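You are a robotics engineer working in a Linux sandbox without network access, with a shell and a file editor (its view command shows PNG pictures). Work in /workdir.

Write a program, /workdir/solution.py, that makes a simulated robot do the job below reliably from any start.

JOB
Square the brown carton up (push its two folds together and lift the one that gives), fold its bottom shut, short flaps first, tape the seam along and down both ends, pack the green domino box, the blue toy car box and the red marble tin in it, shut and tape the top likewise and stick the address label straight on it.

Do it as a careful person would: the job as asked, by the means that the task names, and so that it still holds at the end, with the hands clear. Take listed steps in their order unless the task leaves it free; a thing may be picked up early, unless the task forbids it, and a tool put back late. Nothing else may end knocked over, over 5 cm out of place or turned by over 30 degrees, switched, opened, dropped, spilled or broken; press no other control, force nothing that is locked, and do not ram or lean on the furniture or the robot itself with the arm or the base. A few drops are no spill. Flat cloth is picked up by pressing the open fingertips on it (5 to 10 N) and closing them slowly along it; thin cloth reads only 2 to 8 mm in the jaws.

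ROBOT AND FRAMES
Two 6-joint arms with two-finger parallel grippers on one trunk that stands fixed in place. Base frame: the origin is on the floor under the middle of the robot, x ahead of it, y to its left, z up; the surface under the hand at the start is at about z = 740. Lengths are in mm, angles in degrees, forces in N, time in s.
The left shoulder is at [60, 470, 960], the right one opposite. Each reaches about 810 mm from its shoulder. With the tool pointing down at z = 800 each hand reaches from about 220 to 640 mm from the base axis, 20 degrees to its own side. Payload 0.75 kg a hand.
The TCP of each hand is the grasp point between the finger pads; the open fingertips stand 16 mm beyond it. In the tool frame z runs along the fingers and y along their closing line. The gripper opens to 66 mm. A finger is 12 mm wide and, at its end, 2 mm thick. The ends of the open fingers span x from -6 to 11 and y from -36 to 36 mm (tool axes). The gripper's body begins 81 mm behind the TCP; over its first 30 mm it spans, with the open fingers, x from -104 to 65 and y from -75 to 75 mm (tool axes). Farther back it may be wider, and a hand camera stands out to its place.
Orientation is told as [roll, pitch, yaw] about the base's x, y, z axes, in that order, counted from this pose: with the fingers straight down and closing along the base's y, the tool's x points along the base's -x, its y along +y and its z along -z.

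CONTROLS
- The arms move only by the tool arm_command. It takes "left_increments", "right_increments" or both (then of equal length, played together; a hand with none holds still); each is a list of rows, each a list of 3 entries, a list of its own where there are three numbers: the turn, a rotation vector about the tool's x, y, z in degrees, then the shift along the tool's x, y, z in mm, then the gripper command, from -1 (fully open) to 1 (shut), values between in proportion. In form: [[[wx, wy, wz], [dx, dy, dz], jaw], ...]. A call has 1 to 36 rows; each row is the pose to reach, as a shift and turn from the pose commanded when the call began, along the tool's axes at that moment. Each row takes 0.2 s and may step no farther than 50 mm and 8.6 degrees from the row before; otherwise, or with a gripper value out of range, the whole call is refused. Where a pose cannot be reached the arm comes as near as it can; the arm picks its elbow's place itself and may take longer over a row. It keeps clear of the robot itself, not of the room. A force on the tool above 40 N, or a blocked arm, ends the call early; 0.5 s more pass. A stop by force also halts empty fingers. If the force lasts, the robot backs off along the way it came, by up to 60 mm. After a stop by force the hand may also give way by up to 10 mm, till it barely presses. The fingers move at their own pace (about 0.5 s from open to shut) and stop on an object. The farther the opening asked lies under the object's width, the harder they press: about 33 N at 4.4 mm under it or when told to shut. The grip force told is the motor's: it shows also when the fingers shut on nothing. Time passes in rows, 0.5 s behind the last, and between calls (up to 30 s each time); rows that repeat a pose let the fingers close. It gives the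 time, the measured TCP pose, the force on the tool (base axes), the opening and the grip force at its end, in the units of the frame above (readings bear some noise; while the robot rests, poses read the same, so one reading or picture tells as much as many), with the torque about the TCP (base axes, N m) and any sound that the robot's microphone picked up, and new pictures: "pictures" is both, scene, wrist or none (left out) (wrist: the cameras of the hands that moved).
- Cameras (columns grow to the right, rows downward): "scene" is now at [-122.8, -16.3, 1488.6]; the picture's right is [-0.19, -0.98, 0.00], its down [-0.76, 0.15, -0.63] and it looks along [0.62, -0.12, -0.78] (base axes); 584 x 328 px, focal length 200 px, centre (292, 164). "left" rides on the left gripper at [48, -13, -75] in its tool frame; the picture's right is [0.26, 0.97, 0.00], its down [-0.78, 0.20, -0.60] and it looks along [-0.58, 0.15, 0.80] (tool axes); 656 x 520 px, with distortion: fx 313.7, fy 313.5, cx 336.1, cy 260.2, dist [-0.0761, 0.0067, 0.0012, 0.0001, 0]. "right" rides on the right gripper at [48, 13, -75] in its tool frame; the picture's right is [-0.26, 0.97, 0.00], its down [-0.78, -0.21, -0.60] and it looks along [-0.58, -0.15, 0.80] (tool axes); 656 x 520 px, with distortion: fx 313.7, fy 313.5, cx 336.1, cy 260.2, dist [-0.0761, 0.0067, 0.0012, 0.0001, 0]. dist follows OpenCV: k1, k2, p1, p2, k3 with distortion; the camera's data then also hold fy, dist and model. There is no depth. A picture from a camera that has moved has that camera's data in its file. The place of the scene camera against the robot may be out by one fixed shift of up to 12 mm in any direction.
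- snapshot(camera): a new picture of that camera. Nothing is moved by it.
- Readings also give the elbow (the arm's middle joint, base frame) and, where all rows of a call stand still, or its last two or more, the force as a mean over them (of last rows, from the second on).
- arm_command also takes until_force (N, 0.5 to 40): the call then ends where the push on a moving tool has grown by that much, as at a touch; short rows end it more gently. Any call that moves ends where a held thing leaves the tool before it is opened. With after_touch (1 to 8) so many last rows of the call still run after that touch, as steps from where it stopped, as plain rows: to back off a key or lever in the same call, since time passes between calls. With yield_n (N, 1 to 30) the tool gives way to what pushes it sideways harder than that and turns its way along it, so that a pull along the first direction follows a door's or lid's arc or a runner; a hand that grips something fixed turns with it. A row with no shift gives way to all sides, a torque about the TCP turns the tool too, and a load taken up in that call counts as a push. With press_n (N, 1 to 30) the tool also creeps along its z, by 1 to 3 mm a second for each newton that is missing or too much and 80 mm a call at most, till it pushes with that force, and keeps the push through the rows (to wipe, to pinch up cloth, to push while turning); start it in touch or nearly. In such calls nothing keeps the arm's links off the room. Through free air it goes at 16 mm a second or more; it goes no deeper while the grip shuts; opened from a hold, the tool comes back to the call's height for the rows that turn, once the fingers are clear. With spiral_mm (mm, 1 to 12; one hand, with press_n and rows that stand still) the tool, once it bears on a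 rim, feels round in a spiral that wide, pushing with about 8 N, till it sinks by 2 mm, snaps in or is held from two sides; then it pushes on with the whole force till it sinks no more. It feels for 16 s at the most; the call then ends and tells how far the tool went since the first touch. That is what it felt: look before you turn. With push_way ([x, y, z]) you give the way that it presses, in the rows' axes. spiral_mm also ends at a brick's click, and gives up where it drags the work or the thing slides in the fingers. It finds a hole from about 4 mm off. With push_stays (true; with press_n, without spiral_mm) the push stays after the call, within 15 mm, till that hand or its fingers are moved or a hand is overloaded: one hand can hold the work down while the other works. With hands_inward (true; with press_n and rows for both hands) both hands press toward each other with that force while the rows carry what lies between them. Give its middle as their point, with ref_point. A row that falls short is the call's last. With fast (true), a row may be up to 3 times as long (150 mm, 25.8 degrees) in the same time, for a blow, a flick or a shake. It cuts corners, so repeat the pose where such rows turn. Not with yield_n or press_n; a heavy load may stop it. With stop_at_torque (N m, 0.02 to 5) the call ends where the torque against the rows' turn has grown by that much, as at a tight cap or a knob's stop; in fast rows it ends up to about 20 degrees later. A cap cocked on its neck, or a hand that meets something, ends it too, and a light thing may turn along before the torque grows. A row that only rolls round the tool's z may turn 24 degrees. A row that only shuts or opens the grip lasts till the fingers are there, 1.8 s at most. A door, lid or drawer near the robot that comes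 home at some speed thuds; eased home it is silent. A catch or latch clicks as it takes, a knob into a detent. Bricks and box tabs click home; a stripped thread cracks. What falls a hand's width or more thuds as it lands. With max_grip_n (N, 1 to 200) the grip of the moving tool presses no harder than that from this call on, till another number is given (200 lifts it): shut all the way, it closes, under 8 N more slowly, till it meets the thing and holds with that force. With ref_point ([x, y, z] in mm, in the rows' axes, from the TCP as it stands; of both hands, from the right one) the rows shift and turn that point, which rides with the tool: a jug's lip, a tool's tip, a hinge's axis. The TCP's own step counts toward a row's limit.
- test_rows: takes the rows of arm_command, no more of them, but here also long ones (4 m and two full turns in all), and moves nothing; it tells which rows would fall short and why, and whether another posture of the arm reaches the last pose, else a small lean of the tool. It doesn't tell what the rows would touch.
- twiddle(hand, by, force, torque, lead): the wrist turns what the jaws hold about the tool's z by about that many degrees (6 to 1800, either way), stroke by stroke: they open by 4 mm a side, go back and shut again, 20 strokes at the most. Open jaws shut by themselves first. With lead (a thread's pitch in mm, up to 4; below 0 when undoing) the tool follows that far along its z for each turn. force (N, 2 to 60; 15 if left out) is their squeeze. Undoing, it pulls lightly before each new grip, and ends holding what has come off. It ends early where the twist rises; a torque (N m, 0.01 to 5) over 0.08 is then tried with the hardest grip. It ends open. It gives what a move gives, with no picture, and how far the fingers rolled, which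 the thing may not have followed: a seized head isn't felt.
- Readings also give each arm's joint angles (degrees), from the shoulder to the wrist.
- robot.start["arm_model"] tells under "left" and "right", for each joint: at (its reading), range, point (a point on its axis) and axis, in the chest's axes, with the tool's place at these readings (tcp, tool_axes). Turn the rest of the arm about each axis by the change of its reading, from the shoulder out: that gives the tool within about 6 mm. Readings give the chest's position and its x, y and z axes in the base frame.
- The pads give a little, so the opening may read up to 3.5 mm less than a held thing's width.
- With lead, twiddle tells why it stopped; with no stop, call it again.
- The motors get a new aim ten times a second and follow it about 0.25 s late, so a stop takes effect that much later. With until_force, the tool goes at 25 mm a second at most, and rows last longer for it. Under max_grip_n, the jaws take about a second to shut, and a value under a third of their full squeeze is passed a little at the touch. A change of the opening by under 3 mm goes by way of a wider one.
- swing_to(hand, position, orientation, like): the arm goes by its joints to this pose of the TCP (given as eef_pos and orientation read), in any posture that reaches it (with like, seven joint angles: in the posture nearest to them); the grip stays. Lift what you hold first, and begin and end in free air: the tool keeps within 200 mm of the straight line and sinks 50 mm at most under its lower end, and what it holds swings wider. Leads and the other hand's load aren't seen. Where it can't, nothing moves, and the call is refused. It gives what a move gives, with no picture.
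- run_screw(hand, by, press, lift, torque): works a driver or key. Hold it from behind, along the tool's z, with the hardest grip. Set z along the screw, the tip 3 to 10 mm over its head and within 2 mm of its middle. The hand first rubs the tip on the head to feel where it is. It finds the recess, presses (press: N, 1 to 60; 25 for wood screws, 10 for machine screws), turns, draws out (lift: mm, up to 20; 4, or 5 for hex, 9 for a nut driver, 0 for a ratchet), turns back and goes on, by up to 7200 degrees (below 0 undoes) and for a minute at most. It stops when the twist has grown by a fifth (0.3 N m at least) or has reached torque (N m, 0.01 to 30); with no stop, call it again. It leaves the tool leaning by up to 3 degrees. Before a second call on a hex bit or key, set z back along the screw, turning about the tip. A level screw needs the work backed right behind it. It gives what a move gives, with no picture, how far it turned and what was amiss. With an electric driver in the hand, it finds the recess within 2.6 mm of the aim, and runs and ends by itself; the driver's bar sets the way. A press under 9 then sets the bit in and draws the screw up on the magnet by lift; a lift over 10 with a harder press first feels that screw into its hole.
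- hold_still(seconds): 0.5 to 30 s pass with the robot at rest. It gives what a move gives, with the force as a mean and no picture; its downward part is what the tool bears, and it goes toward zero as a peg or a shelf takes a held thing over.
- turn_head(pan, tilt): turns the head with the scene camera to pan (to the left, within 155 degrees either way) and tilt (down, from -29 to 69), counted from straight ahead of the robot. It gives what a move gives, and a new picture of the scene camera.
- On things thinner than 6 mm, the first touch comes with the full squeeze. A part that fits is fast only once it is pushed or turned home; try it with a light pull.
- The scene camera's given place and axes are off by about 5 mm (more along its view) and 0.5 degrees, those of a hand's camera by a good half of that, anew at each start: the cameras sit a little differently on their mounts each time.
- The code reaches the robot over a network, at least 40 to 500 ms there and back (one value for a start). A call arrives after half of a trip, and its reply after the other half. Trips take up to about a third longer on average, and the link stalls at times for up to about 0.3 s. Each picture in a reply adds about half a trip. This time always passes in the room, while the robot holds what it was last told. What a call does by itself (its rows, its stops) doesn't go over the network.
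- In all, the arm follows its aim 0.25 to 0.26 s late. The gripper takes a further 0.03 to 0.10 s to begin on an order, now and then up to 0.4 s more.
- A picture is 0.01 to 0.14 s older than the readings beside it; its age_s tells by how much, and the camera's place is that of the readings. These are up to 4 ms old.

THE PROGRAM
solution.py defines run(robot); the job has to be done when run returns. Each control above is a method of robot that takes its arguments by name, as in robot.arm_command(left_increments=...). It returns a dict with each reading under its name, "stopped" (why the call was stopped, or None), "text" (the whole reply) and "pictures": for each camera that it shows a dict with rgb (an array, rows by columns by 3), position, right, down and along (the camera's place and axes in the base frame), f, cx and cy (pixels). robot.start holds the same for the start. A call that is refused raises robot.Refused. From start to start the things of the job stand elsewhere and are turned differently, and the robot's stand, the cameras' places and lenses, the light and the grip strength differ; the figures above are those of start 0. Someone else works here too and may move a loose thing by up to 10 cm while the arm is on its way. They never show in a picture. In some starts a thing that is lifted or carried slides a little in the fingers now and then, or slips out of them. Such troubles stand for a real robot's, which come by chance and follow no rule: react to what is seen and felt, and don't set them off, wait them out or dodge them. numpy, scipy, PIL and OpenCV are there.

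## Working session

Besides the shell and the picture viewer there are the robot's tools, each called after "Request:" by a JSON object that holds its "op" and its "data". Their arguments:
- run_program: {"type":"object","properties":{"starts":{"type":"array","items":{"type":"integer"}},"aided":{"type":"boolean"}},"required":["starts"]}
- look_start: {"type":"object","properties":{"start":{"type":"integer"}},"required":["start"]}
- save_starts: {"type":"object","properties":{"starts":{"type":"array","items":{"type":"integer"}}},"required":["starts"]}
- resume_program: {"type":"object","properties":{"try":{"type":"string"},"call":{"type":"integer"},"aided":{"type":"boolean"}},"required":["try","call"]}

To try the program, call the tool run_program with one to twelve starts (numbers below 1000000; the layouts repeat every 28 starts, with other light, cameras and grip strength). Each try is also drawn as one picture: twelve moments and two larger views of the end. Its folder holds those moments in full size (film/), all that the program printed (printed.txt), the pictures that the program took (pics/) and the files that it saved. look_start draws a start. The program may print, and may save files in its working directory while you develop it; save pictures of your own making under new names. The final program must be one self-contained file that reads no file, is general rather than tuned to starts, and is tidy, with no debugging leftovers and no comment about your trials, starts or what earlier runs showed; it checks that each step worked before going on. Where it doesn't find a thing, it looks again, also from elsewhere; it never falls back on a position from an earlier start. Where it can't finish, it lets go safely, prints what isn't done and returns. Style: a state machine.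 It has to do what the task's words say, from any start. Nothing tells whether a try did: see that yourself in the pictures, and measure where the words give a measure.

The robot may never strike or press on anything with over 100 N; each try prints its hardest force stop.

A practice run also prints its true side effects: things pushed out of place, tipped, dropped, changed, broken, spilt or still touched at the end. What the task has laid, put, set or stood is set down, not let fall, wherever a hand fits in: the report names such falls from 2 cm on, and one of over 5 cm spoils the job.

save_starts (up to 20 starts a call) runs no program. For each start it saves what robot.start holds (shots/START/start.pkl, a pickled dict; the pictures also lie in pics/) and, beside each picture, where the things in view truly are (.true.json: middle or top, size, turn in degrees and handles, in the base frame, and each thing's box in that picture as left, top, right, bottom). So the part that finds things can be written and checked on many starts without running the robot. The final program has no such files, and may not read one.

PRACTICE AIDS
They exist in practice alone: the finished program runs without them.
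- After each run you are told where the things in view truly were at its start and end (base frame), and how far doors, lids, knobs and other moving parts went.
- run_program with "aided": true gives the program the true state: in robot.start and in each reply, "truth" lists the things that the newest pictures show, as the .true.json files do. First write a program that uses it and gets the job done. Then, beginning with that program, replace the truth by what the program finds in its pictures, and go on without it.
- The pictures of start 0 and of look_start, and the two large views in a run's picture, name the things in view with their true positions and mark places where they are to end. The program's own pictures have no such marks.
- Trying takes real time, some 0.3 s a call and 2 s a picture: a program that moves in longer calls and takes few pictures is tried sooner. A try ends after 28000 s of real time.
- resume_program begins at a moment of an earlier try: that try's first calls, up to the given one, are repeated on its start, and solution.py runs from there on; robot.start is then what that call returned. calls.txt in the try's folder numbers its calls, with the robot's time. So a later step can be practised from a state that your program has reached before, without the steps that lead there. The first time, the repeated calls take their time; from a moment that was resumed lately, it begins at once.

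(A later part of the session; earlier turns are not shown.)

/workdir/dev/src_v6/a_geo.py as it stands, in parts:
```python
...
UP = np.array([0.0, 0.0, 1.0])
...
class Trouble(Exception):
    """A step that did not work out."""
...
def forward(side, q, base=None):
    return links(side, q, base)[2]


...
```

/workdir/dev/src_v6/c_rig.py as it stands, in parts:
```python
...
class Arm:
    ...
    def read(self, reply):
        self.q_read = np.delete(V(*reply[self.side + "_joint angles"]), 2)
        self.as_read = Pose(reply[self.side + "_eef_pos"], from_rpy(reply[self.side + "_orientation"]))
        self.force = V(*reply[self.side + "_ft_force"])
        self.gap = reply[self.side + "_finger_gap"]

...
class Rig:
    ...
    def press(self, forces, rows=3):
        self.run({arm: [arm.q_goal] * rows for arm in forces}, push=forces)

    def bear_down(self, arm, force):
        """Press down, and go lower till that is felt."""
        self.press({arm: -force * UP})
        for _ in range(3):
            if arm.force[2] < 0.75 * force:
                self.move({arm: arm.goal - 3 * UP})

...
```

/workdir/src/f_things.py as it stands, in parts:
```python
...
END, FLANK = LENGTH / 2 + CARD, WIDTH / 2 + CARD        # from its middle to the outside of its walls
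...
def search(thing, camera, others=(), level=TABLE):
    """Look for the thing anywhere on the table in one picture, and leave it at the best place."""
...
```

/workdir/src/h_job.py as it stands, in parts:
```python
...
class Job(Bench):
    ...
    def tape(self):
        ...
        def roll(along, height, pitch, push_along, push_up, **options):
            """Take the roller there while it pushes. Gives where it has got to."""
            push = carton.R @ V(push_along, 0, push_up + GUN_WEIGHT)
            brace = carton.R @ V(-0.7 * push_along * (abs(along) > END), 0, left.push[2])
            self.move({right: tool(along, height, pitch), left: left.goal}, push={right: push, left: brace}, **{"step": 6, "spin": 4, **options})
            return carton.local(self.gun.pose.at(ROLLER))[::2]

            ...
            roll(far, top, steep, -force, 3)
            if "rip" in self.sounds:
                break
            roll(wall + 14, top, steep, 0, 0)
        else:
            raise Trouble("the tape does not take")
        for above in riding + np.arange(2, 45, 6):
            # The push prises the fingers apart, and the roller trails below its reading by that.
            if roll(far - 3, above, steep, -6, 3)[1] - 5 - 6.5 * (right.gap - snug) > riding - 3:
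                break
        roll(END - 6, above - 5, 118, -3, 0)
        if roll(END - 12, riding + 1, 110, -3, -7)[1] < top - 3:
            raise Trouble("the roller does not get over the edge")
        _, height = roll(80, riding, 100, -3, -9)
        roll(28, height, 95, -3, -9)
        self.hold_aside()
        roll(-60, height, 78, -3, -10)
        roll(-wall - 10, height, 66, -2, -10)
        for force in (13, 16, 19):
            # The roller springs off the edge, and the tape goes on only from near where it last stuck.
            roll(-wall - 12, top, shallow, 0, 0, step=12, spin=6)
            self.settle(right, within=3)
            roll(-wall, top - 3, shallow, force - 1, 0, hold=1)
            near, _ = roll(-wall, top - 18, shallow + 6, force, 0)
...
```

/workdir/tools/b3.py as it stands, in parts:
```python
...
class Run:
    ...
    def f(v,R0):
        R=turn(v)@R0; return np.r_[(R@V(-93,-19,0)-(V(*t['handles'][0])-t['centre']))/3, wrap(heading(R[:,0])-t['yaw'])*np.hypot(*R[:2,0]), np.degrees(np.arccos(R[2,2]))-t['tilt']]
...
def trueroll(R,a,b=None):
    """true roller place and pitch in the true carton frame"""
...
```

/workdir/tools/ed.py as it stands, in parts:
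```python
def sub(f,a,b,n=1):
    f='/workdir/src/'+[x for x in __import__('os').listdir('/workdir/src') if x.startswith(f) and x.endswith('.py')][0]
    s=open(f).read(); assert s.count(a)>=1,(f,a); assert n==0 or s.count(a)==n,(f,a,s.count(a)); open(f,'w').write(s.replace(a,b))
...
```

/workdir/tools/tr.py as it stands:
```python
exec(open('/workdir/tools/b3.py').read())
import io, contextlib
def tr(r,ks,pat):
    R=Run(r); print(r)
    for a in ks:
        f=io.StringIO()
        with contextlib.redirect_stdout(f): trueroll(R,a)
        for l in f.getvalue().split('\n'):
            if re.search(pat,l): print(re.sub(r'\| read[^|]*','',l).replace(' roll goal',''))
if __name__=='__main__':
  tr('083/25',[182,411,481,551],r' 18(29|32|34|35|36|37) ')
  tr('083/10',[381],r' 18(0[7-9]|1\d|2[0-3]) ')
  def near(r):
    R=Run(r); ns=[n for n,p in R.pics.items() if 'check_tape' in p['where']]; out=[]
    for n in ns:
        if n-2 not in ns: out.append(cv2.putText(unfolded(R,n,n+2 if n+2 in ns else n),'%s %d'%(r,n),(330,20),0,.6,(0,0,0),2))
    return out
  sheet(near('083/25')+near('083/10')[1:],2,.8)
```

```bash
cd /workdir && grep -n "def trueroll" -A28 tools/b3.py; cat > /tmp/t1.py <<'E'
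s=open('/workdir/tools/tr.py').read(); exec(s[:s.index("if __name__")])
R=Run('086/49')
import io,contextlib
for r,a in (('086/49',186),('086/49',303),('086/49',519)):
    R=Run(r); f=io.StringIO()
    with contextlib.redirect_stdout(f): trueroll(R,a)
    print(r,a); print('\n'.join(f.getvalue().split('\n')[3:20]))
E
python3 /tmp/t1.py
```

```text
96:def trueroll(R,a,b=None):
97-    """true roller place and pitch in the true carton frame"""
98-    S=R.state(a); hold=S['job']['right'].hold; top=S['job']['crease']+1.75; b=b or min(k for k in list(R.hist)+[max(R.T)] if k>a); F=S['job']['carton'].pose
99-    for n in range(a+1,b+1):
100-        t=R.T[n]; A=t['arms']['right']; f=lambda v:' '.join('%.0f'%x for x in np.round(v)+0.); T={x['name']:x for x in t['truth'] or []}; tg=T.get('red tape gun')
101-        if A['held']!='tape gun' or not tg: continue
102-        c=T.get('brown carton inside'); B=Pose(*t['things']['carton'][:2])
103-        if c: F=Pose(V(*c['top'][:2],740),Rz(B.yaw+wrap(c['yaw']-B.yaw,180)))
104-        G=Pose(*t['things']['tape gun'][:2]); Rt=gun_axes(tg)(G.R); Gt=F.inv()@Pose(V(*tg['centre'])-Rt@V(0,0,29),Rt)
105-        hold=forward('right',A['q']).inv()@G; Gg=B.inv()@forward('right',A['goal'])@hold; Gr=B.inv()@G; pit=lambda G:np.degrees(np.arctan2(-G.R[2,0],G.R[0,0]))
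106-        print(n,t['where'][t['where'].index(':')+1:][:9],'goal',f(Gg.at(ROLLER)-V(0,0,top)),'%.0f'%pit(Gg),'| read',f(Gr.at(ROLLER)-V(0,0,top)),'| true',f(Gt.at(ROLLER)-V(0,0,top)),'%.0f'%pit(Gt),'ax %.0f %.0f'%(np.degrees(Gt.R[0,2]),np.degrees(Gt.R[2,2])),'| F',f(F.R.T@A['force']),'g%.1f'%A['gap'],*[e.replace('heard: ','') for e in t['extra']])
107-Packing.__new__.__defaults__=(0,0,0)
108-def unfolded(R,n1,n2,px=.5):
109-    """near wall, top and far wall side by side, from the two pictures of check_tape"""
110-    F=Pose(*R.T[n1]['things']['carton'][:2]); top=[R.state(k)['job']['crease'] for k in sorted(R.hist) if k<=n1][-1]+1.75
111-    s,y=np.meshgrid(np.arange(-END-80,END+80,px),np.arange(45,-45,-px)); P=np.stack([np.clip(s,-END,END),y,top-np.maximum(abs(s)-END,0)],-1); out=0
112-    for n,m in ((n1,s<0),(n2,s>=0)):
113-        c=R.cam(n); uv=c.project(F.at(P.reshape(-1,3))).reshape(*s.shape,2).astype(np.float32); out=out+cv2.remap(gam(c.rgb,.9),uv[...,0],uv[...,1],cv2.INTER_LINEAR)*m[...,None]
114-    out=out.astype(np.uint8)
115-    for v in [e*(END+d) for e in (-1,1) for d in (0,20,40,60)]: x=int((v+END+80)/px); cv2.line(out,(x,0),(x,14),(0,0,255),1)
116-    return out
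117-def tapes(r):
118-    R=Run(r); ns=[n for n,p in R.pics.items() if 'check_tape' in p['where']]
119-    return [cv2.putText(unfolded(R,a,b),'%s %d'%(r,a),(330,20),0,.6,(0,0,0),2) for a,b in zip(ns[::2],ns[1::2])]
086/49 186
190 1847 move goal 155 0 -25 130 | read 157 0 -28 | true 156 -3 -28 131 ax -2 -1 | F -9 -7 -4 g21.7
191 1850 roll goal 149 0 -37 135 | read 150 1 -39 | true 150 -1 -38 135 ax -2 -1 | F -8 -7 -3 g21.7
192 1851 sett goal 149 0 -37 135 | read 150 0 -39 | true 149 -2 -38 136 ax -2 -1 | F 3 3 -5 g21.7
193 1851 sett goal 149 0 -37 135 | read 149 -1 -40 | true 148 -1 -39 136 ax -3 0 | F 3 3 -5 g21.7
194 1853 roll goal 135 0 -37 135 | read 137 0 -40 | true 136 -1 -37 136 ax -3 0 | F 10 8 -6 g21.7
195 1854 roll goal 135 0 -37 135 | read 129 1 -40 | true 136 -3 -51 130 ax 0 -2 | F 13 8 -5 g22.9 rip
196 1855 roll goal 129 0 0 135 | read 123 1 -4 | true 137 0 -25 126 ax -0 -2 | F 4 0 -8 g23.9 rip
197 1863 roll goal 126 0 14 135 | read 123 1 11 | true 136 0 -10 126 ax 0 -3 | F 5 3 -8 g23.8 rip
198 1863 roll goal 126 0 19 135 | read 122 2 17 | true 136 3 -3 126 ax -1 -2 | F 1 1 -8 g23.8
199 1863 roll goal 126 0 26 135 | read 115 3 28 | true 128 1 8 128 ax -0 -2 | F -1 0 -9 g23.8
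200 1865 roll goal 117 0 21 118 | read 115 2 19 | true 128 3 5 112 ax -1 -2 | F 8 8 -2 g23.8
201 1866 roll goal 111 0 12 110 | read 117 0 14 | true 129 2 5 105 ax -3 -2 | F 10 7 6 g23.0 rip
202 1868 roll goal 80 0 12 100 | read 101 -1 12 | true 130 -4 4 87 ax 5 -1 | F 11 8 7 g24.4
203 1869 roll goal 28 0 12 95 | read 75 -5 5 | true 131 -5 6 70 ax 13 3 | F 16 6 4 g28.0
204 1870 hold goal 28 0 12 95 | read 21 -3 11 | true 16 -6 12 98 ax 1 -1 | F 1 3 -2 g22.4
205 1870 hold goal 28 0 12 95 | read 21 -3 11 | true 16 -5 12 98 ax 0 -1 | F 1 2 -2 g22.1
206 1870 hold goal 28 0 12 95 | read 20 -4 11 | true 14 -5 12 98 ax -0 -1 | F 0 1 0 g22.1
086/49 303
307 1847 move goal 155 0 -25 130 | read 156 -2 -27 | true 156 -6 -25 131 ax -1 -1 | F -9 -8 -5 g21.8
308 1850 roll goal 149 0 -37 135 | read 151 0 -40 | true 151 -1 -36 136 ax -2 -1 | F -6 -6 -3 g21.8
309 1851 sett goal 149 0 -37 135 | read 151 -1 -39 | true 152 -4 -38 135 ax -1 -1 | F -2 -3 -6 g21.8
310 1851 sett goal 149 0 -37 135 | read 148 1 -39 | true 149 -1 -37 135 ax -1 -1 | F 6 6 -4 g21.8
311 1853 roll goal 135 0 -37 135 | read 136 1 -41 | true 136 -1 -38 136 ax -1 -1 | F 10 9 -5 g21.8
312 1854 roll goal 135 0 -37 135 | read 131 1 -42 | true 137 -2 -48 131 ax 0 -2 | F 15 9 -5 g22.6 rip
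313 1855 roll goal 131 0 0 135 | read 125 0 -3 | true 136 -1 -16 128 ax 1 -2 | F 4 0 -8 g23.8 rip
314 1863 roll goal 128 0 13 135 | read 123 1 15 | true 133 -1 2 129 ax 1 -2 | F 4 1 -6 g23.7
315 1863 roll goal 128 0 20 135 | read 117 2 22 | true 127 0 8 130 ax 0 -2 | F 1 1 -8 g23.3
316 1863 roll goal 128 0 26 135 | read 116 2 28 | true 126 1 14 130 ax 0 -2 | F 0 0 -9 g23.3
317 1865 roll goal 117 0 20 118 | read 113 0 18 | true 111 8 16 119 ax -2 -3 | F 8 9 -3 g22.2
318 1866 roll goal 111 0 13 110 | read 102 0 12 | true 99 8 12 113 ax -2 -3 | F 5 8 3 g22.1 rip
319 1868 roll goal 80 0 12 100 | read 70 0 11 | true 66 8 12 103 ax -5 -2 | F 5 8 6 g22.1 rip, rip
320 1869 roll goal 28 0 11 95 | read 20 -1 11 | true 16 5 11 98 ax -3 -2 | F 3 7 6 g22.1 rip, rip
321 1870 hold goal 28 0 11 95 | read 20 -1 11 | true 15 4 12 98 ax -3 -2 | F 3 6 5 g22.1
322 1870 hold goal 28 0 11 95 | read 20 -1 11 | true 15 4 12 98 ax -3 -2 | F 3 5 6 g22.1
323 1870 hold goal 28 0 11 95 | read 20 -1 12 | true 16 2 11 98 ax -2 -2 | F 3 4 4 g22.1
086/49 519
523 1847 move goal 155 0 -25 125 | read 156 -1 -28 | true 153 -4 -25 126 ax -1 0 | F -8 -7 -3 g21.7
524 1850 roll goal 149 0 -37 130 | read 150 -1 -39 | true 147 -6 -37 131 ax 0 0 | F -8 -7 -3 g21.7
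525 1853 roll goal 135 0 -37 130 | read 136 1 -43 | true 135 -4 -40 131 ax 0 -0 | F 9 9 -7 g21.7
526 1854 roll goal 135 0 -37 130 | read 129 0 -46 | true 135 -5 -53 126 ax 3 -1 | F 11 8 -7 g22.7 rip, snap, rip
527 1855 roll goal 129 0 0 130 | read 121 -1 -7 | true 135 -5 -23 122 ax 4 -2 | F 4 -1 -8 g23.8 snap, rip
528 1863 roll goal 126 0 14 130 | read 120 0 10 | true 134 -3 -5 122 ax 3 -2 | F 2 0 -10 g23.8
529 1863 roll goal 126 0 19 130 | read 115 2 22 | true 129 -2 4 123 ax 3 -2 | F -1 -1 -9 g23.9
530 1863 roll goal 126 0 26 130 | read 114 1 25 | true 125 4 10 124 ax 0 -2 | F -1 0 -8 g23.8
531 1863 roll goal 126 0 31 130 | read 114 1 31 | true 114 3 27 129 ax 1 -3 | F 0 0 -8 g22.1
532 1865 roll goal 117 0 27 118 | read 112 0 23 | true 110 6 21 118 ax -2 -3 | F 7 7 -5 g21.8
533 1866 roll goal 111 0 12 110 | read 102 0 13 | true 98 8 12 113 ax -4 -3 | F 6 7 1 g21.8 rip
534 1868 roll goal 80 0 12 100 | read 69 0 13 | true 65 3 11 103 ax -1 -3 | F 4 6 1 g21.9 rip
535 1869 roll goal 28 0 13 95 | read 19 -2 12 | true 13 6 12 98 ax -5 -2 | F 4 8 3 g21.9 rip, rip
536 1870 hold goal 28 0 13 95 | read 20 -2 12 | true 14 4 12 98 ax -3 -2 | F 3 7 3 g21.9
537 1870 hold goal 28 0 13 95 | read 20 -2 13 | true 14 4 12 98 ax -3 -2 | F 3 7 2 g21.9
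538 1870 hold goal 28 0 13 95 | read 18 -2 12 | true 12 5 12 98 ax -5 -2 | F 4 5 1 g21.9
539 1870 hold goal 28 0 13 95 | read 18 -3 12 | true 13 3 12 98 ax -3 -2 | F 3 5 2 g21.9
```

```bash
cd /workdir && cat > /tmp/t2.py <<'E'
s=open('/workdir/tools/tr.py').read(); exec(s[:s.index("if __name__")])
import io,contextlib,glob
for d in sorted(glob.glob('/workdir/runs/08[2346]_start*')):
    r=d.split('/')[-1].replace('_start','/')
    try: R=Run(r)
    except Exception as e: continue
    for a in [int(m) for m in re.findall(r'#(\d+) t\d+ == tape',open(d+'/printed.txt').read())]:
        f=io.StringIO()
        try:
            with contextlib.redirect_stdout(f): trueroll(R,a)
        except Exception as e: continue
        L=[l for l in f.getvalue().split('\n') if l]
        if not L: continue
        snug=float(re.search(r'g(\d+\.\d)',L[0]).group(1)); out=[]
        for l in L:
            m=re.search(r'goal (-?\d+) -?\d+ (-?\d+) (\d+) \| read (-?\d+) -?\d+ (-?\d+) \| true (-?\d+) -?\d+ (-?\d+).* g(\d+\.\d)',l)
            gu,gz,p,ru,rz,tu,tz,g=map(float,m.groups())
            if 'roll' in l and p in (118,110,100): out.append('%3d,%2d r%3d,%2d t%3d,%2d g%.1f'%(gu,gz,ru,rz,tu,tz,g-snug))
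        print(r,a,' | '.join(out))
E
python3 /tmp/t2.py | awk '{print}' | sort -t'|' -k2.10,2.13 -r | head -14; python3 /tmp/t2.py | wc -l
```

```text
0Traceback (most recent call last):
  File "/tmp/t2.py", line 17, in <module>
    gu,gz,p,ru,rz,tu,tz,g=map(float,m.groups())
                                    ^^^^^^^^
AttributeError: 'NoneType' object has no attribute 'groups'
Traceback (most recent call last):
  File "/tmp/t2.py", line 17, in <module>
    gu,gz,p,ru,rz,tu,tz,g=map(float,m.groups())
                                    ^^^^^^^^
AttributeError: 'NoneType' object has no attribute 'groups'
```

```bash
cd /workdir && sed -i 's/            gu,gz,p,ru,rz,tu,tz,g=map/            if not m: continue\n            gu,gz,p,ru,rz,tu,tz,g=map/' /tmp/t2.py && python3 /tmp/t2.py > /tmp/t2.out; wc -l /tmp/t2.out; python3 - <<'E'
import re
L=[l for l in open('/tmp/t2.out') if l.count('|')>=2]
L.sort(key=lambda l:-int(re.search(r'r *(-?\d+)',l.split('|')[1]).group(1)))
print(''.join(L[:16])); print(''.join(L[-3:]))
E
```

```text
90 /tmp/t2.out
086/49 186 117,21 r115,19 t128, 5 g2.1 | 111,12 r117,14 t129, 5 g1.3 |  80,12 r101,12 t130, 4 g2.7
083/0 396 117, 8 r111,13 t102,12 g-0.1 | 112,12 r105,12 t 96,11 g-0.1 |  80,11 r 73,12 t 63,12 g0.0
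083/10 175 117,14 r113,11 t113,12 g0.0 | 111,12 r105,10 t102,11 g0.0 |  80,12 r 72,10 t 71,10 g0.0
083/12 185 117, 9 r110,10 t109,11 g0.0 | 112,13 r105,10 t101,12 g0.0 |  80,11 r 72, 9 t 66,11 g0.0
083/8 388 117,14 r113,13 t110,12 g0.0 | 111,12 r105,11 t100,11 g0.0 |  80,12 r 70,12 t 65,11 g0.0
086/45 183 117,14 r112,14 t110,11 g-0.6 | 111,12 r105,12 t100,12 g-0.6 |  80,12 r 72,13 t 70,10 g-0.6
083/25 182 117, 8 r111,11 t108,11 g-0.1 | 111,12 r104,11 t100,11 g-0.1 |  80,11 r 72,10 t 67,11 g-0.1
083/25 693 117,14 r112,12 t112,12 g-0.3 | 112,13 r104,11 t102,13 g-0.3 |  80,12 r 71,10 t 69,11 g0.0
083/4 178 117, 8 r111,12 t108,13 g0.0 | 111,13 r104,11 t101,12 g0.0 |  80,12 r 72,12 t 68,11 g0.0
083/9 178 117, 8 r112,11 t111,11 g0.0 | 112,13 r104,11 t104,10 g0.0 |  80,11 r 72,11 t 71,11 g0.0
083/9 388 118, 8 r112,12 t111,11 g0.0 | 111,12 r104,11 t 99,12 g0.0 |  80,11 r 72,11 t 70,11 g0.0
084/17 193 117, 9 r110,12 t109,12 g-0.1 | 112,13 r104,11 t102,12 g-0.1 |  80,12 r 71,11 t 70,11 g-0.1
084/17 423 117,15 r111,15 t113,12 g0.3 | 111,12 r104,13 t103,11 g0.3 |  80,11 r 71,13 t 72,11 g0.2
084/22 174 117,14 r113,15 t112,11 g0.3 | 111,13 r104,13 t100,11 g0.3 |  80,12 r 72,14 t 67,11 g0.3
084/24 186 118, 9 r111,13 t112,11 g0.2 | 112,13 r104,12 t103,12 g0.2 |  80,12 r 73,11 t 72,11 g0.2
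084/25 173 118,15 r112,14 t109,11 g0.2 | 111,13 r104,12 t 99,12 g0.2 |  80,12 r 72,11 t 65,11 g-0.2

084/13 412 118, 9 r112,14 t105,11 g-0.2 | 111,12 r101,12 t 95,11 g-0.2 |  80,12 r 71,12 t 64,12 g-0.2
084/5 180 117,14 r112,14 t111,11 g-0.1 | 112,12 r101,13 t100,10 g-0.2 |  80,12 r 72,13 t 70,11 g-0.2
086/46 414 118,14 r112,12 t115,12 g0.3 | 112,12 r101,11 t102,11 g0.2 |  80,11 r 71,11 t 72,11 g0.2
```

```bash
cd /workdir && cat > /tmp/t3.py <<'E'
s=open('/workdir/tools/tr.py').read(); exec(s[:s.index("if __name__")])
def show(r,a,b):
    R=Run(r); print(r)
    for n in range(a,b):
        t=R.T[n]; T={x['name']:x for x in t['truth'] or []}; c=T.get('brown carton')
        f=lambda v:' '.join('%.0f'%x for x in np.round(v)+0.)
        o=[]
        for s in ('left','right'):
            A=t['arms'][s]; o.append('%s d %s F %s P %s'%(s[0],f(forward(s,A['q']).p-forward(s,A['goal']).p),f(A['force']),f(A['push'])))
        print(n,t['where'][:28],'|'.join(o), (f(c['centre']),c.get('tilt')) if c else '', [round(x['now']) for k,x in T.items() if 'wall' in k and 'now' in x][:1], *[e[:40] for e in t['extra']])
show('086/32',82,97); show('086/36',81,96)
E
python3 /tmp/t3.py
```

```text
086/32
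82 square:1579 lift_fold>move l d 5 7 3 F -10 10 6 P 0 0 0|r d 1 -1 1 F -7 -4 2 P 0 0 0  [8]
83 square:1579 lift_fold>press l d 7 5 3 F -6 26 14 P 0 -20 -7|r d 2 -2 1 F -4 -21 1 P 0 20 0  [8]
84 square:1579 lift_fold>move l d 6 3 3 F 11 10 2 P 0 -20 -7|r d 4 2 8 F 5 -15 -1 P 0 20 0  [12]
85 square:1579 lift_fold>move l d 1 1 2 F -9 26 10 P 0 -20 -7|r d 0 12 10 F -3 -13 1 P 0 20 0  [25]
86 square:1579 lift_fold>move l d 2 4 2 F -14 27 14 P 0 -16 -7|r d -2 16 8 F 0 -8 -1 P 0 16 0  [31]
87 square:1579 lift_fold>move l d 1 4 0 F -6 16 2 P 0 -12 -4|r d -2 13 6 F 0 -6 -2 P 0 12 0  [34]
88 square:1579 lift_fold>move l d -3 -1 -3 F 2 3 -4 P 0 -9 0|r d -1 9 6 F -2 -6 -1 P 0 9 0  [43]
89 square:1579 lift_fold>move l d -3 1 -5 F -10 11 -1 P 0 -6 0|r d -1 5 6 F -1 -4 -3 P 0 6 0  [55]
90 square:1579 lift_fold>move l d -2 2 -8 F 1 1 -2 P 0 -4 0|r d 1 3 8 F -2 -4 0 P 0 4 0  [70]
91 square:1579 lift_fold>move l d 0 3 -6 F -9 10 1 P 0 -3 0|r d 0 3 9 F -3 -2 -2 P 0 3 0  [89]
92 square:1580 picture>picture l d 0 3 -6 F -9 10 1 P 0 -3 0|r d 0 3 9 F -3 -2 -2 P 0 3 0 ('500 -164 755', 1) [89]
93 square:1583 press>run l d 1 3 -6 F 0 0 0 P 0 0 0|r d 0 3 10 F -2 -3 -2 P 0 3 0 ('501 -165 756', 1) [90]
94 square:1584 bear_down>press l d 2 5 -9 F 1 0 0 P 0 0 0|r d -1 -3 -3 F 2 -1 5 P 0 0 -13 ('501 -164 742', 0) [86] stopped in row 3 (right hand): the force
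95 recover:2031 back_off>grip l d 2 5 -9 F -1 0 1 P 0 0 0|r d 0 0 1 F 2 0 3 P 0 0 0 ('501 -164 742', 0) [86]
96 recover:2031 back_off>move l d 1 3 0 F 2 -2 -3 P 0 0 0|r d 1 -1 1 F 2 -1 2 P 0 0 0 ('501 -164 742', 0) [86]
086/36
81 square:1579 lift_fold>move l d 4 4 3 F -6 14 8 P 0 0 0|r d 1 -2 3 F -4 -6 2 P 0 0 0 ('383 -119 742', 0) [9]
82 square:1579 lift_fold>press l d 6 3 3 F -1 28 15 P 0 -20 -7|r d 1 -3 2 F -3 -23 3 P 0 20 0 ('384 -120 742', 0) [9]
83 square:1579 lift_fold>move l d 5 0 3 F 10 8 3 P 0 -20 -7|r d 2 1 3 F 3 -19 0 P 0 20 0 ('383 -120 742', 0) [9]
84 square:1579 lift_fold>move l d 0 -3 3 F -3 19 4 P 0 -20 -7|r d 0 6 4 F -1 -12 -1 P 0 20 0 ('379 -128 742', 0) [22]
85 square:1579 lift_fold>move l d -1 0 3 F -7 24 13 P 0 -16 -7|r d -1 8 3 F -1 -6 -4 P 0 16 0 ('378 -132 742', 0) [28]
86 square:1579 lift_fold>move l d -2 -1 -1 F -6 19 8 P 0 -12 -4|r d -1 7 4 F -1 -5 -4 P 0 12 0 ('378 -140 744', 1) [34]
87 square:1579 lift_fold>move l d -5 -2 -4 F 5 -4 -5 P 0 -9 0|r d -1 5 2 F -1 -4 -3 P 0 9 0 ('376 -152 744', 1) [41]
88 square:1579 lift_fold>move l d -3 1 -5 F -6 12 0 P 0 -6 0|r d 1 3 3 F 0 -4 -2 P 0 6 0 ('376 -174 748', 2) [55]
89 square:1579 lift_fold>move l d -1 5 -9 F 1 2 -2 P 0 -4 0|r d 1 2 4 F 0 -4 0 P 0 4 0 ('377 -200 750', 2) [69]
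90 square:1579 lift_fold>move l d 0 4 -7 F -5 9 2 P 0 -3 0|r d 1 3 5 F -1 -2 -1 P 0 3 0 ('378 -240 751', 3) [90]
91 square:1580 picture>picture l d 0 4 -7 F -5 9 2 P 0 -3 0|r d 1 3 5 F -1 -2 -1 P 0 3 0 ('378 -241 752', 4) [91]
92 square:1583 press>run l d 2 3 -4 F 0 1 1 P 0 0 0|r d 1 3 6 F 0 -1 -2 P 0 3 0 ('380 -241 752', 4) [91]
93 square:1584 bear_down>press l d 4 6 -10 F 1 2 -3 P 0 0 0|r d -2 0 1 F -1 -1 17 P 0 0 -13 ('380 -240 747', 3) [89]
94 square:1585 move>run l d 2 1 1 F 5 -7 -4 P 0 0 0|r d -2 -1 -1 F 0 -2 17 P 0 0 -13 ('380 -241 742', 0) [86]
95 square:1586 park>travel l d 0 0 0 F 0 0 -1 P 0 0 0|r d -2 -2 -1 F -1 -1 18 P 0 0 -13 ('380 -241 742', 0) [86]
```

```bash
cd /workdir && cp -r src dev/src_v7 && cat > /tmp/e1.py <<'E'
exec(open('/workdir/tools/ed.py').read())
sub('h','''            if roll(far - 3, above, steep, -6, 3)[1] - 5 - 6.5 * (right.gap - snug) > riding - 3:
                break
        roll(END - 6, above - 5, 118, -3, 0)
        if roll(END - 12, riding + 1, 110, -3, -7)[1] < top - 3:
            raise Trouble("the roller does not get over the edge")
''','''            if roll(far - 3, above, steep, -6, 3)[1] - 5 - 6.5 * (right.gap - snug) > riding - 3:
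                roll(END - 6, above - 5, 118, -3, 0)
                along, height = roll(END - 12, riding + 1, 110, -3, -7)
                if along < END - 12 and height > top - 3:
                    break
        else:
            raise Trouble("the roller does not get over the edge")
''')
sub('c','self.press({arm: -force * UP})\n        for','self.press({arm: -force * UP}, rows=6)\n        for')
E
python3 /tmp/e1.py; cat src/a_geo.py src/b_route.py
```

```text
import re
from collections import Counter, namedtuple
from contextlib import suppress
from functools import cached_property, partial
from itertools import product

import numpy as np
import cv2
from scipy.linalg import block_diag
from scipy.sparse import coo_matrix
from scipy.sparse.csgraph import connected_components, shortest_path
from scipy.spatial import ConvexHull
from scipy.spatial.transform import Rotation

# ---------------------------------------------------------------- geometry

TABLE = 740.0
UP = np.array([0.0, 0.0, 1.0])
TOOL_DOWN = np.diag([-1.0, 1.0, -1.0])


def V(*values):
    return np.array(values, float)


def norm(v):
    return float(np.linalg.norm(v))


def unit(v):
    return np.asarray(v, float) / norm(v)


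def wrap(angle, period=360.0):
    return (angle + period / 2) % period - period / 2


def sind(angle):
    return np.sin(np.radians(angle))


def cosd(angle):
    return np.cos(np.radians(angle))


def heading(v):
    return float(np.degrees(np.arctan2(v[1], v[0])))


def Rx(a):
    c, s = cosd(a), sind(a)
    return np.array([[1, 0, 0], [0, c, -s], [0, s, c]])


def Ry(a):
    c, s = cosd(a), sind(a)
    return np.array([[c, 0, s], [0, 1, 0], [-s, 0, c]])


def Rz(a):
    c, s = cosd(a), sind(a)
    return np.array([[c, -s, 0], [s, c, 0], [0, 0, 1]])


def turn(vector):
    """Rotation matrix of a rotation vector in degrees."""
    return cv2.Rodrigues(np.radians(np.asarray(vector, float)))[0]


def turn_of(R):
    """Rotation vector, in degrees, of a rotation matrix."""
    return Rotation.from_matrix(R).as_rotvec(degrees=True)


def from_rpy(angles):
    return Rz(angles[2]) @ Ry(angles[1]) @ Rx(angles[0]) @ TOOL_DOWN


def to_rpy(R):
    return Rotation.from_matrix(R @ TOOL_DOWN).as_euler("xyz", degrees=True)


def axes(z, x=None, y=None):
    """Axes with the given z, and with x or y as near as can be to the given one."""
    z = unit(z)
    if x is not None:
        y = np.cross(z, x)
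    x = unit(np.cross(y, z))
    return np.column_stack([x, np.cross(z, x), z])


class Pose:
    """A rigid frame. pose @ other chains frames; pose.at(...) maps points out of it."""

    def __init__(self, p, R=None):
        self.p = np.array(p, float)
        self.R = np.eye(3) if R is None else np.array(R, float)

    def __matmul__(self, other):
        return Pose(self.p + self.R @ other.p, self.R @ other.R)

    def __add__(self, shift):
        return Pose(self.p + shift, self.R)

    def __sub__(self, shift):
        return Pose(self.p - shift, self.R)

    def inv(self):
        return Pose(-self.R.T @ self.p, self.R.T)

    def at(self, *point):
        return np.asarray(point[0] if len(point) == 1 else point, float) @ self.R.T + self.p

    def local(self, points):
        return (np.asarray(points, float) - self.p) @ self.R

    def shifted(self, *shift):
        return Pose(self.at(*shift), self.R)

    def turned(self, vector, about):
        R = turn(vector)
        return Pose(about + R @ (self.p - about), R @ self.R)

    def blend(self, other, t):
        return Pose(self.p + t * (other.p - self.p), self.R @ turn(t * turn_of(self.R.T @ other.R)))

    def gap(self, other):
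        return norm(self.p - other.p), norm(turn_of(self.R.T @ other.R))

    @property
    def yaw(self):
        return heading(self.R[:, 0])


class Trouble(Exception):
    """A step that did not work out."""


class OutOfReach(Trouble):
    def __init__(self, side, pose):
        super().__init__("the %s hand cannot reach %s" % (side, np.round(pose.p)))


# ---------------------------------------------------------------- arm kinematics

SHOULDER = {"left": V(60, 470, 960), "right": V(60, -470, 960)}
BASE = {side: Pose(point) for side, point in SHOULDER.items()}      # where calibration finds the shoulders to be
SIDE = {"left": 1.0, "right": -1.0}
UPPER_ARM, ELBOW_KINK, FOREARM, HAND = 305.94, 11.31, 300.0, 199.8
JOINT_LOW = V(-175, -104, 2, -175, -105, -175)
JOINT_HIGH = V(175, 70, 178, 175, 126, 175)


def links(side, q, base=None):
    """Elbow, wrist centre and tool pose at the given joint angles, with the arm on its true base or another."""
    s, base = -SIDE[side], base or BASE[side]
    waist = base.R @ Rz(s * q[0])
    elbow = base.p + UPPER_ARM * (waist @ Ry(q[1] + ELBOW_KINK))[:, 2]
    forearm = waist @ Ry(q[1] + q[2])
    wrist = elbow + FOREARM * forearm[:, 2]
    R = forearm @ Rz(s * q[3]) @ Ry(q[4]) @ Rz(s * q[5])
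    return elbow, wrist, Pose(wrist + HAND * R[:, 2], R)


def forward(side, q, base=None):
    return links(side, q, base)[2]


def levers(side, q):
    """How elbow, wrist and TCP move with each joint, in metres a radian: [joint, point, axis]."""
    def points(angles):
        elbow, wrist, tool = links(side, angles)
        return np.array([elbow, wrist, tool.p])
    return (np.array([points(q + 0.01 * row) for row in np.eye(6)]) - points(q)) / np.radians(10)


def postures(side, pose):
    """The two sets of joint angles that give a tool pose (none if it is too far)."""
    s, pose = -SIDE[side], BASE[side].inv() @ pose
    w = pose.p - HAND * pose.R[:, 2]
    d = norm(w)
    if not 60 < d < UPPER_ARM + FOREARM - 0.3:
        return []
    lean = np.degrees(np.arctan2(np.hypot(w[0], w[1]), w[2]))
    q2 = lean - ELBOW_KINK - np.degrees(np.arccos((UPPER_ARM**2 + d * d - FOREARM**2) / (2 * UPPER_ARM * d)))
    q3 = lean - q2 + np.degrees(np.arccos((FOREARM**2 + d * d - UPPER_ARM**2) / (2 * FOREARM * d)))
    M = (Rz(heading(w)) @ Ry(q2 + q3)).T @ pose.R
    q4, q6 = heading(M[:, 2]), heading([-M[2, 0], M[2, 1]])
    q5 = np.degrees(np.arccos(np.clip(M[2, 2], -1, 1)))
    return [V(s * heading(w), q2, q3, s * wrap(q4 + flip), sign * q5, s * wrap(q6 + flip))
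            for flip, sign in ((0, 1), (180, -1))]


def nearest_posture(side, pose, near):
    options = [near + wrap(q - near) for q in postures(side, pose)]
    return min(options, key=lambda q: norm(q - near)) if options else None


def within_reach(side, pose, reach=588.0):
    """The pose, leant about the fingertips toward the shoulder as far as the reach demands."""
    tips = pose.at(0, 0, 16)
    for _ in range(40):
        wrist = pose.at(0, 0, -HAND)
        if norm(wrist - SHOULDER[side]) <= reach:
            break
        pose = pose.turned(unit(np.cross(wrist - tips, SHOULDER[side] - tips)), tips)
    return pose


def raised(side, q, rise, aside=(0, 0)):
    """Joint angles that put the TCP higher without use of the wrist, which may be near its dead point."""
    target, q = forward(side, q).p + V(*aside, rise), np.array(q)
    for _ in range(3):
        q[:3] += np.degrees(np.linalg.solve(levers(side, q)[:3, 2].T, (target - forward(side, q).p) / 1000))
    return q


def slack(q):
    """Degrees left to the nearest joint limit; a nearly straight elbow counts as one."""
    return float(min(np.min(q - JOINT_LOW), np.min(JOINT_HIGH - q), q[2] - 22))

# ---------------------------------------------------------------- finding a free way


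def lattice(xs, ys, zs):
    return np.array([(x, y, z) for x in xs for y in ys for z in zs], float)


GRIPPER_BODY = np.vstack([lattice((-18, 18), np.linspace(-78, 78, 5), (-75, -112)),
                          lattice((62,), (-34, 0, 34), (-75, -110)),
                          lattice((-119, -99, -79, -58), (-21, 0, 21), np.linspace(-88, -155, 5)),
                          lattice((-32, 32), (-32, 32), (-150, -200))])


FINGER = [np.vstack([lattice((-6, 11), (0, 3), (17,)), lattice((-15, 18), (0, 25), (-38,))]),
          lattice((-15, 18), (0, 42), (-40, -75))]


def hand_points(gap):
    """Points on the outside of a hand, in the tool frame. The fingers are wedges."""
    fingers = [lattice((-6 - 0.25 * d, 11 + 0.25 * d), np.array([-1, 1]) * (gap / 2 + 2 + min(0.45 * d, 24)), (16 - d,))
               for d in (0, 22, 44, 66)]
    return np.vstack(fingers + [GRIPPER_BODY])


def arm_parts(side, q, gap):
    """Fingers, limbs and gripper body as convex parts, to blank them out of pictures."""
    elbow, wrist, tool = links(side, q)
    fingers = [tool.at(part * V(1, s, 1) + V(0, s * gap / 2, 0)) for s in (-1, 1) for part in FINGER]
    limbs = [np.vstack([lattice((-42, 42), (-42, 42), (-42, 42)) + end for end in ends])
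             for ends in ((SHOULDER[side], elbow), (elbow, wrist))]
    return fingers, limbs, tool.at(GRIPPER_BODY)


class Solids:
    """Convex parts to keep clear of, each given by its corner points."""

    def __init__(self, parts):
        faces = [np.unique(ConvexHull(part).equations.round(4), axis=0) for part in parts]
        self.faces, self.first = np.vstack(faces), np.cumsum([0] + [len(f) for f in faces[:-1]])

    def distance(self, points):
        """About how far each point is from the nearest part; below zero inside."""
        return np.maximum.reduceat(points @ self.faces[:, :3].T + self.faces[:, 3], self.first, axis=1).min(1)


ORIGIN = Pose((0, 0, 0))
TABLE_TOP, STAND = lattice((0, 2000), (-2000, 2000), (0, TABLE)), lattice((-500, 185), (-800, 800), (0, 833))


def instruction_card(table_edge):
    """The room at the back of the table where the card with the instructions leans."""
    return Pose((table_edge + 405, 0, TABLE), Ry(22)).at(lattice((0, 300), (-395, 110), (0, 320)))


def clearance(arm, q, solids):
    """The least distance from hand, load and forearm to the solids."""
    elbow, wrist, tool = links(arm.side, q)
    outline = tool.at(np.vstack([hand_points(arm.gap), arm.load]))
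    return min(solids.distance(outline).min(), solids.distance(np.linspace(elbow, wrist, 6)).min() - 40)


def room_taken(arm):
    """An arm where it stands, as parts for the other one to avoid."""
    elbow, wrist, tool = links(arm.side, arm.q_goal)
    forearm = Pose(elbow, axes(wrist - elbow, x=UP)).at(lattice((-40, 40), (-40, 40), (-40, FOREARM + 40)))
    return [forearm] + [tool.at(part) for part in (hand_points(arm.gap), arm.load) if len(part)]


def joint_length(a, b):
    return norm((a - b) * V(1, 1, 0.8, 0.4, 0.5, 0.25))


def find_route(arm, target, solids, margin=28.0):
    """Joint angles to pass, the target last, that keep the arm clear of the solids."""
    nodes = [arm.q_goal, target]
    ends = [(forward(arm.side, q), clearance(arm, q, solids)) for q in nodes]

    def free(q):
        tool = forward(arm.side, q)
        needed = min([margin] + [room - 4 + 0.15 * norm(tool.p - pose.p) for pose, room in ends])
        return slack(q) >= 0 and clearance(arm, q, solids) >= needed

    def open_between(a, b):
        steps = np.linspace(a, b, int(joint_length(a, b) / 1.5) + 2)
        return all(free(q) for q in np.random.default_rng(0).permutation(steps))

    random = np.random.default_rng(0)
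    shut = set()
    for _ in range(8):
        while True:
            cost = np.array([[0 if (i, j) in shut else joint_length(a, b) + 10 for j, b in enumerate(nodes)]
                             for i, a in enumerate(nodes)])
            before = shortest_path(cost, indices=0, return_predecessors=True)[1]
            if before[1] < 0:
                break
            way = [1]
            while way[0]:
                way.insert(0, before[way[0]])
            blocked = next(((i, j) for i, j in zip(way, way[1:]) if not open_between(nodes[i], nodes[j])), None)
            if blocked is None:
                return [nodes[i] for i in way[1:]]
            shut |= {blocked, blocked[::-1]}
        for t in np.repeat((0, 0.5, 1), 5):
            q = nodes[0] + t * (target - nodes[0]) + random.normal(V(-6, -14, 0, 0, 0, 0), V(10, 10, 12, 10, 14, 10))
            if free(q):
                nodes.append(q)
    raise Trouble("there is no free way for the %s arm" % arm.side)
```

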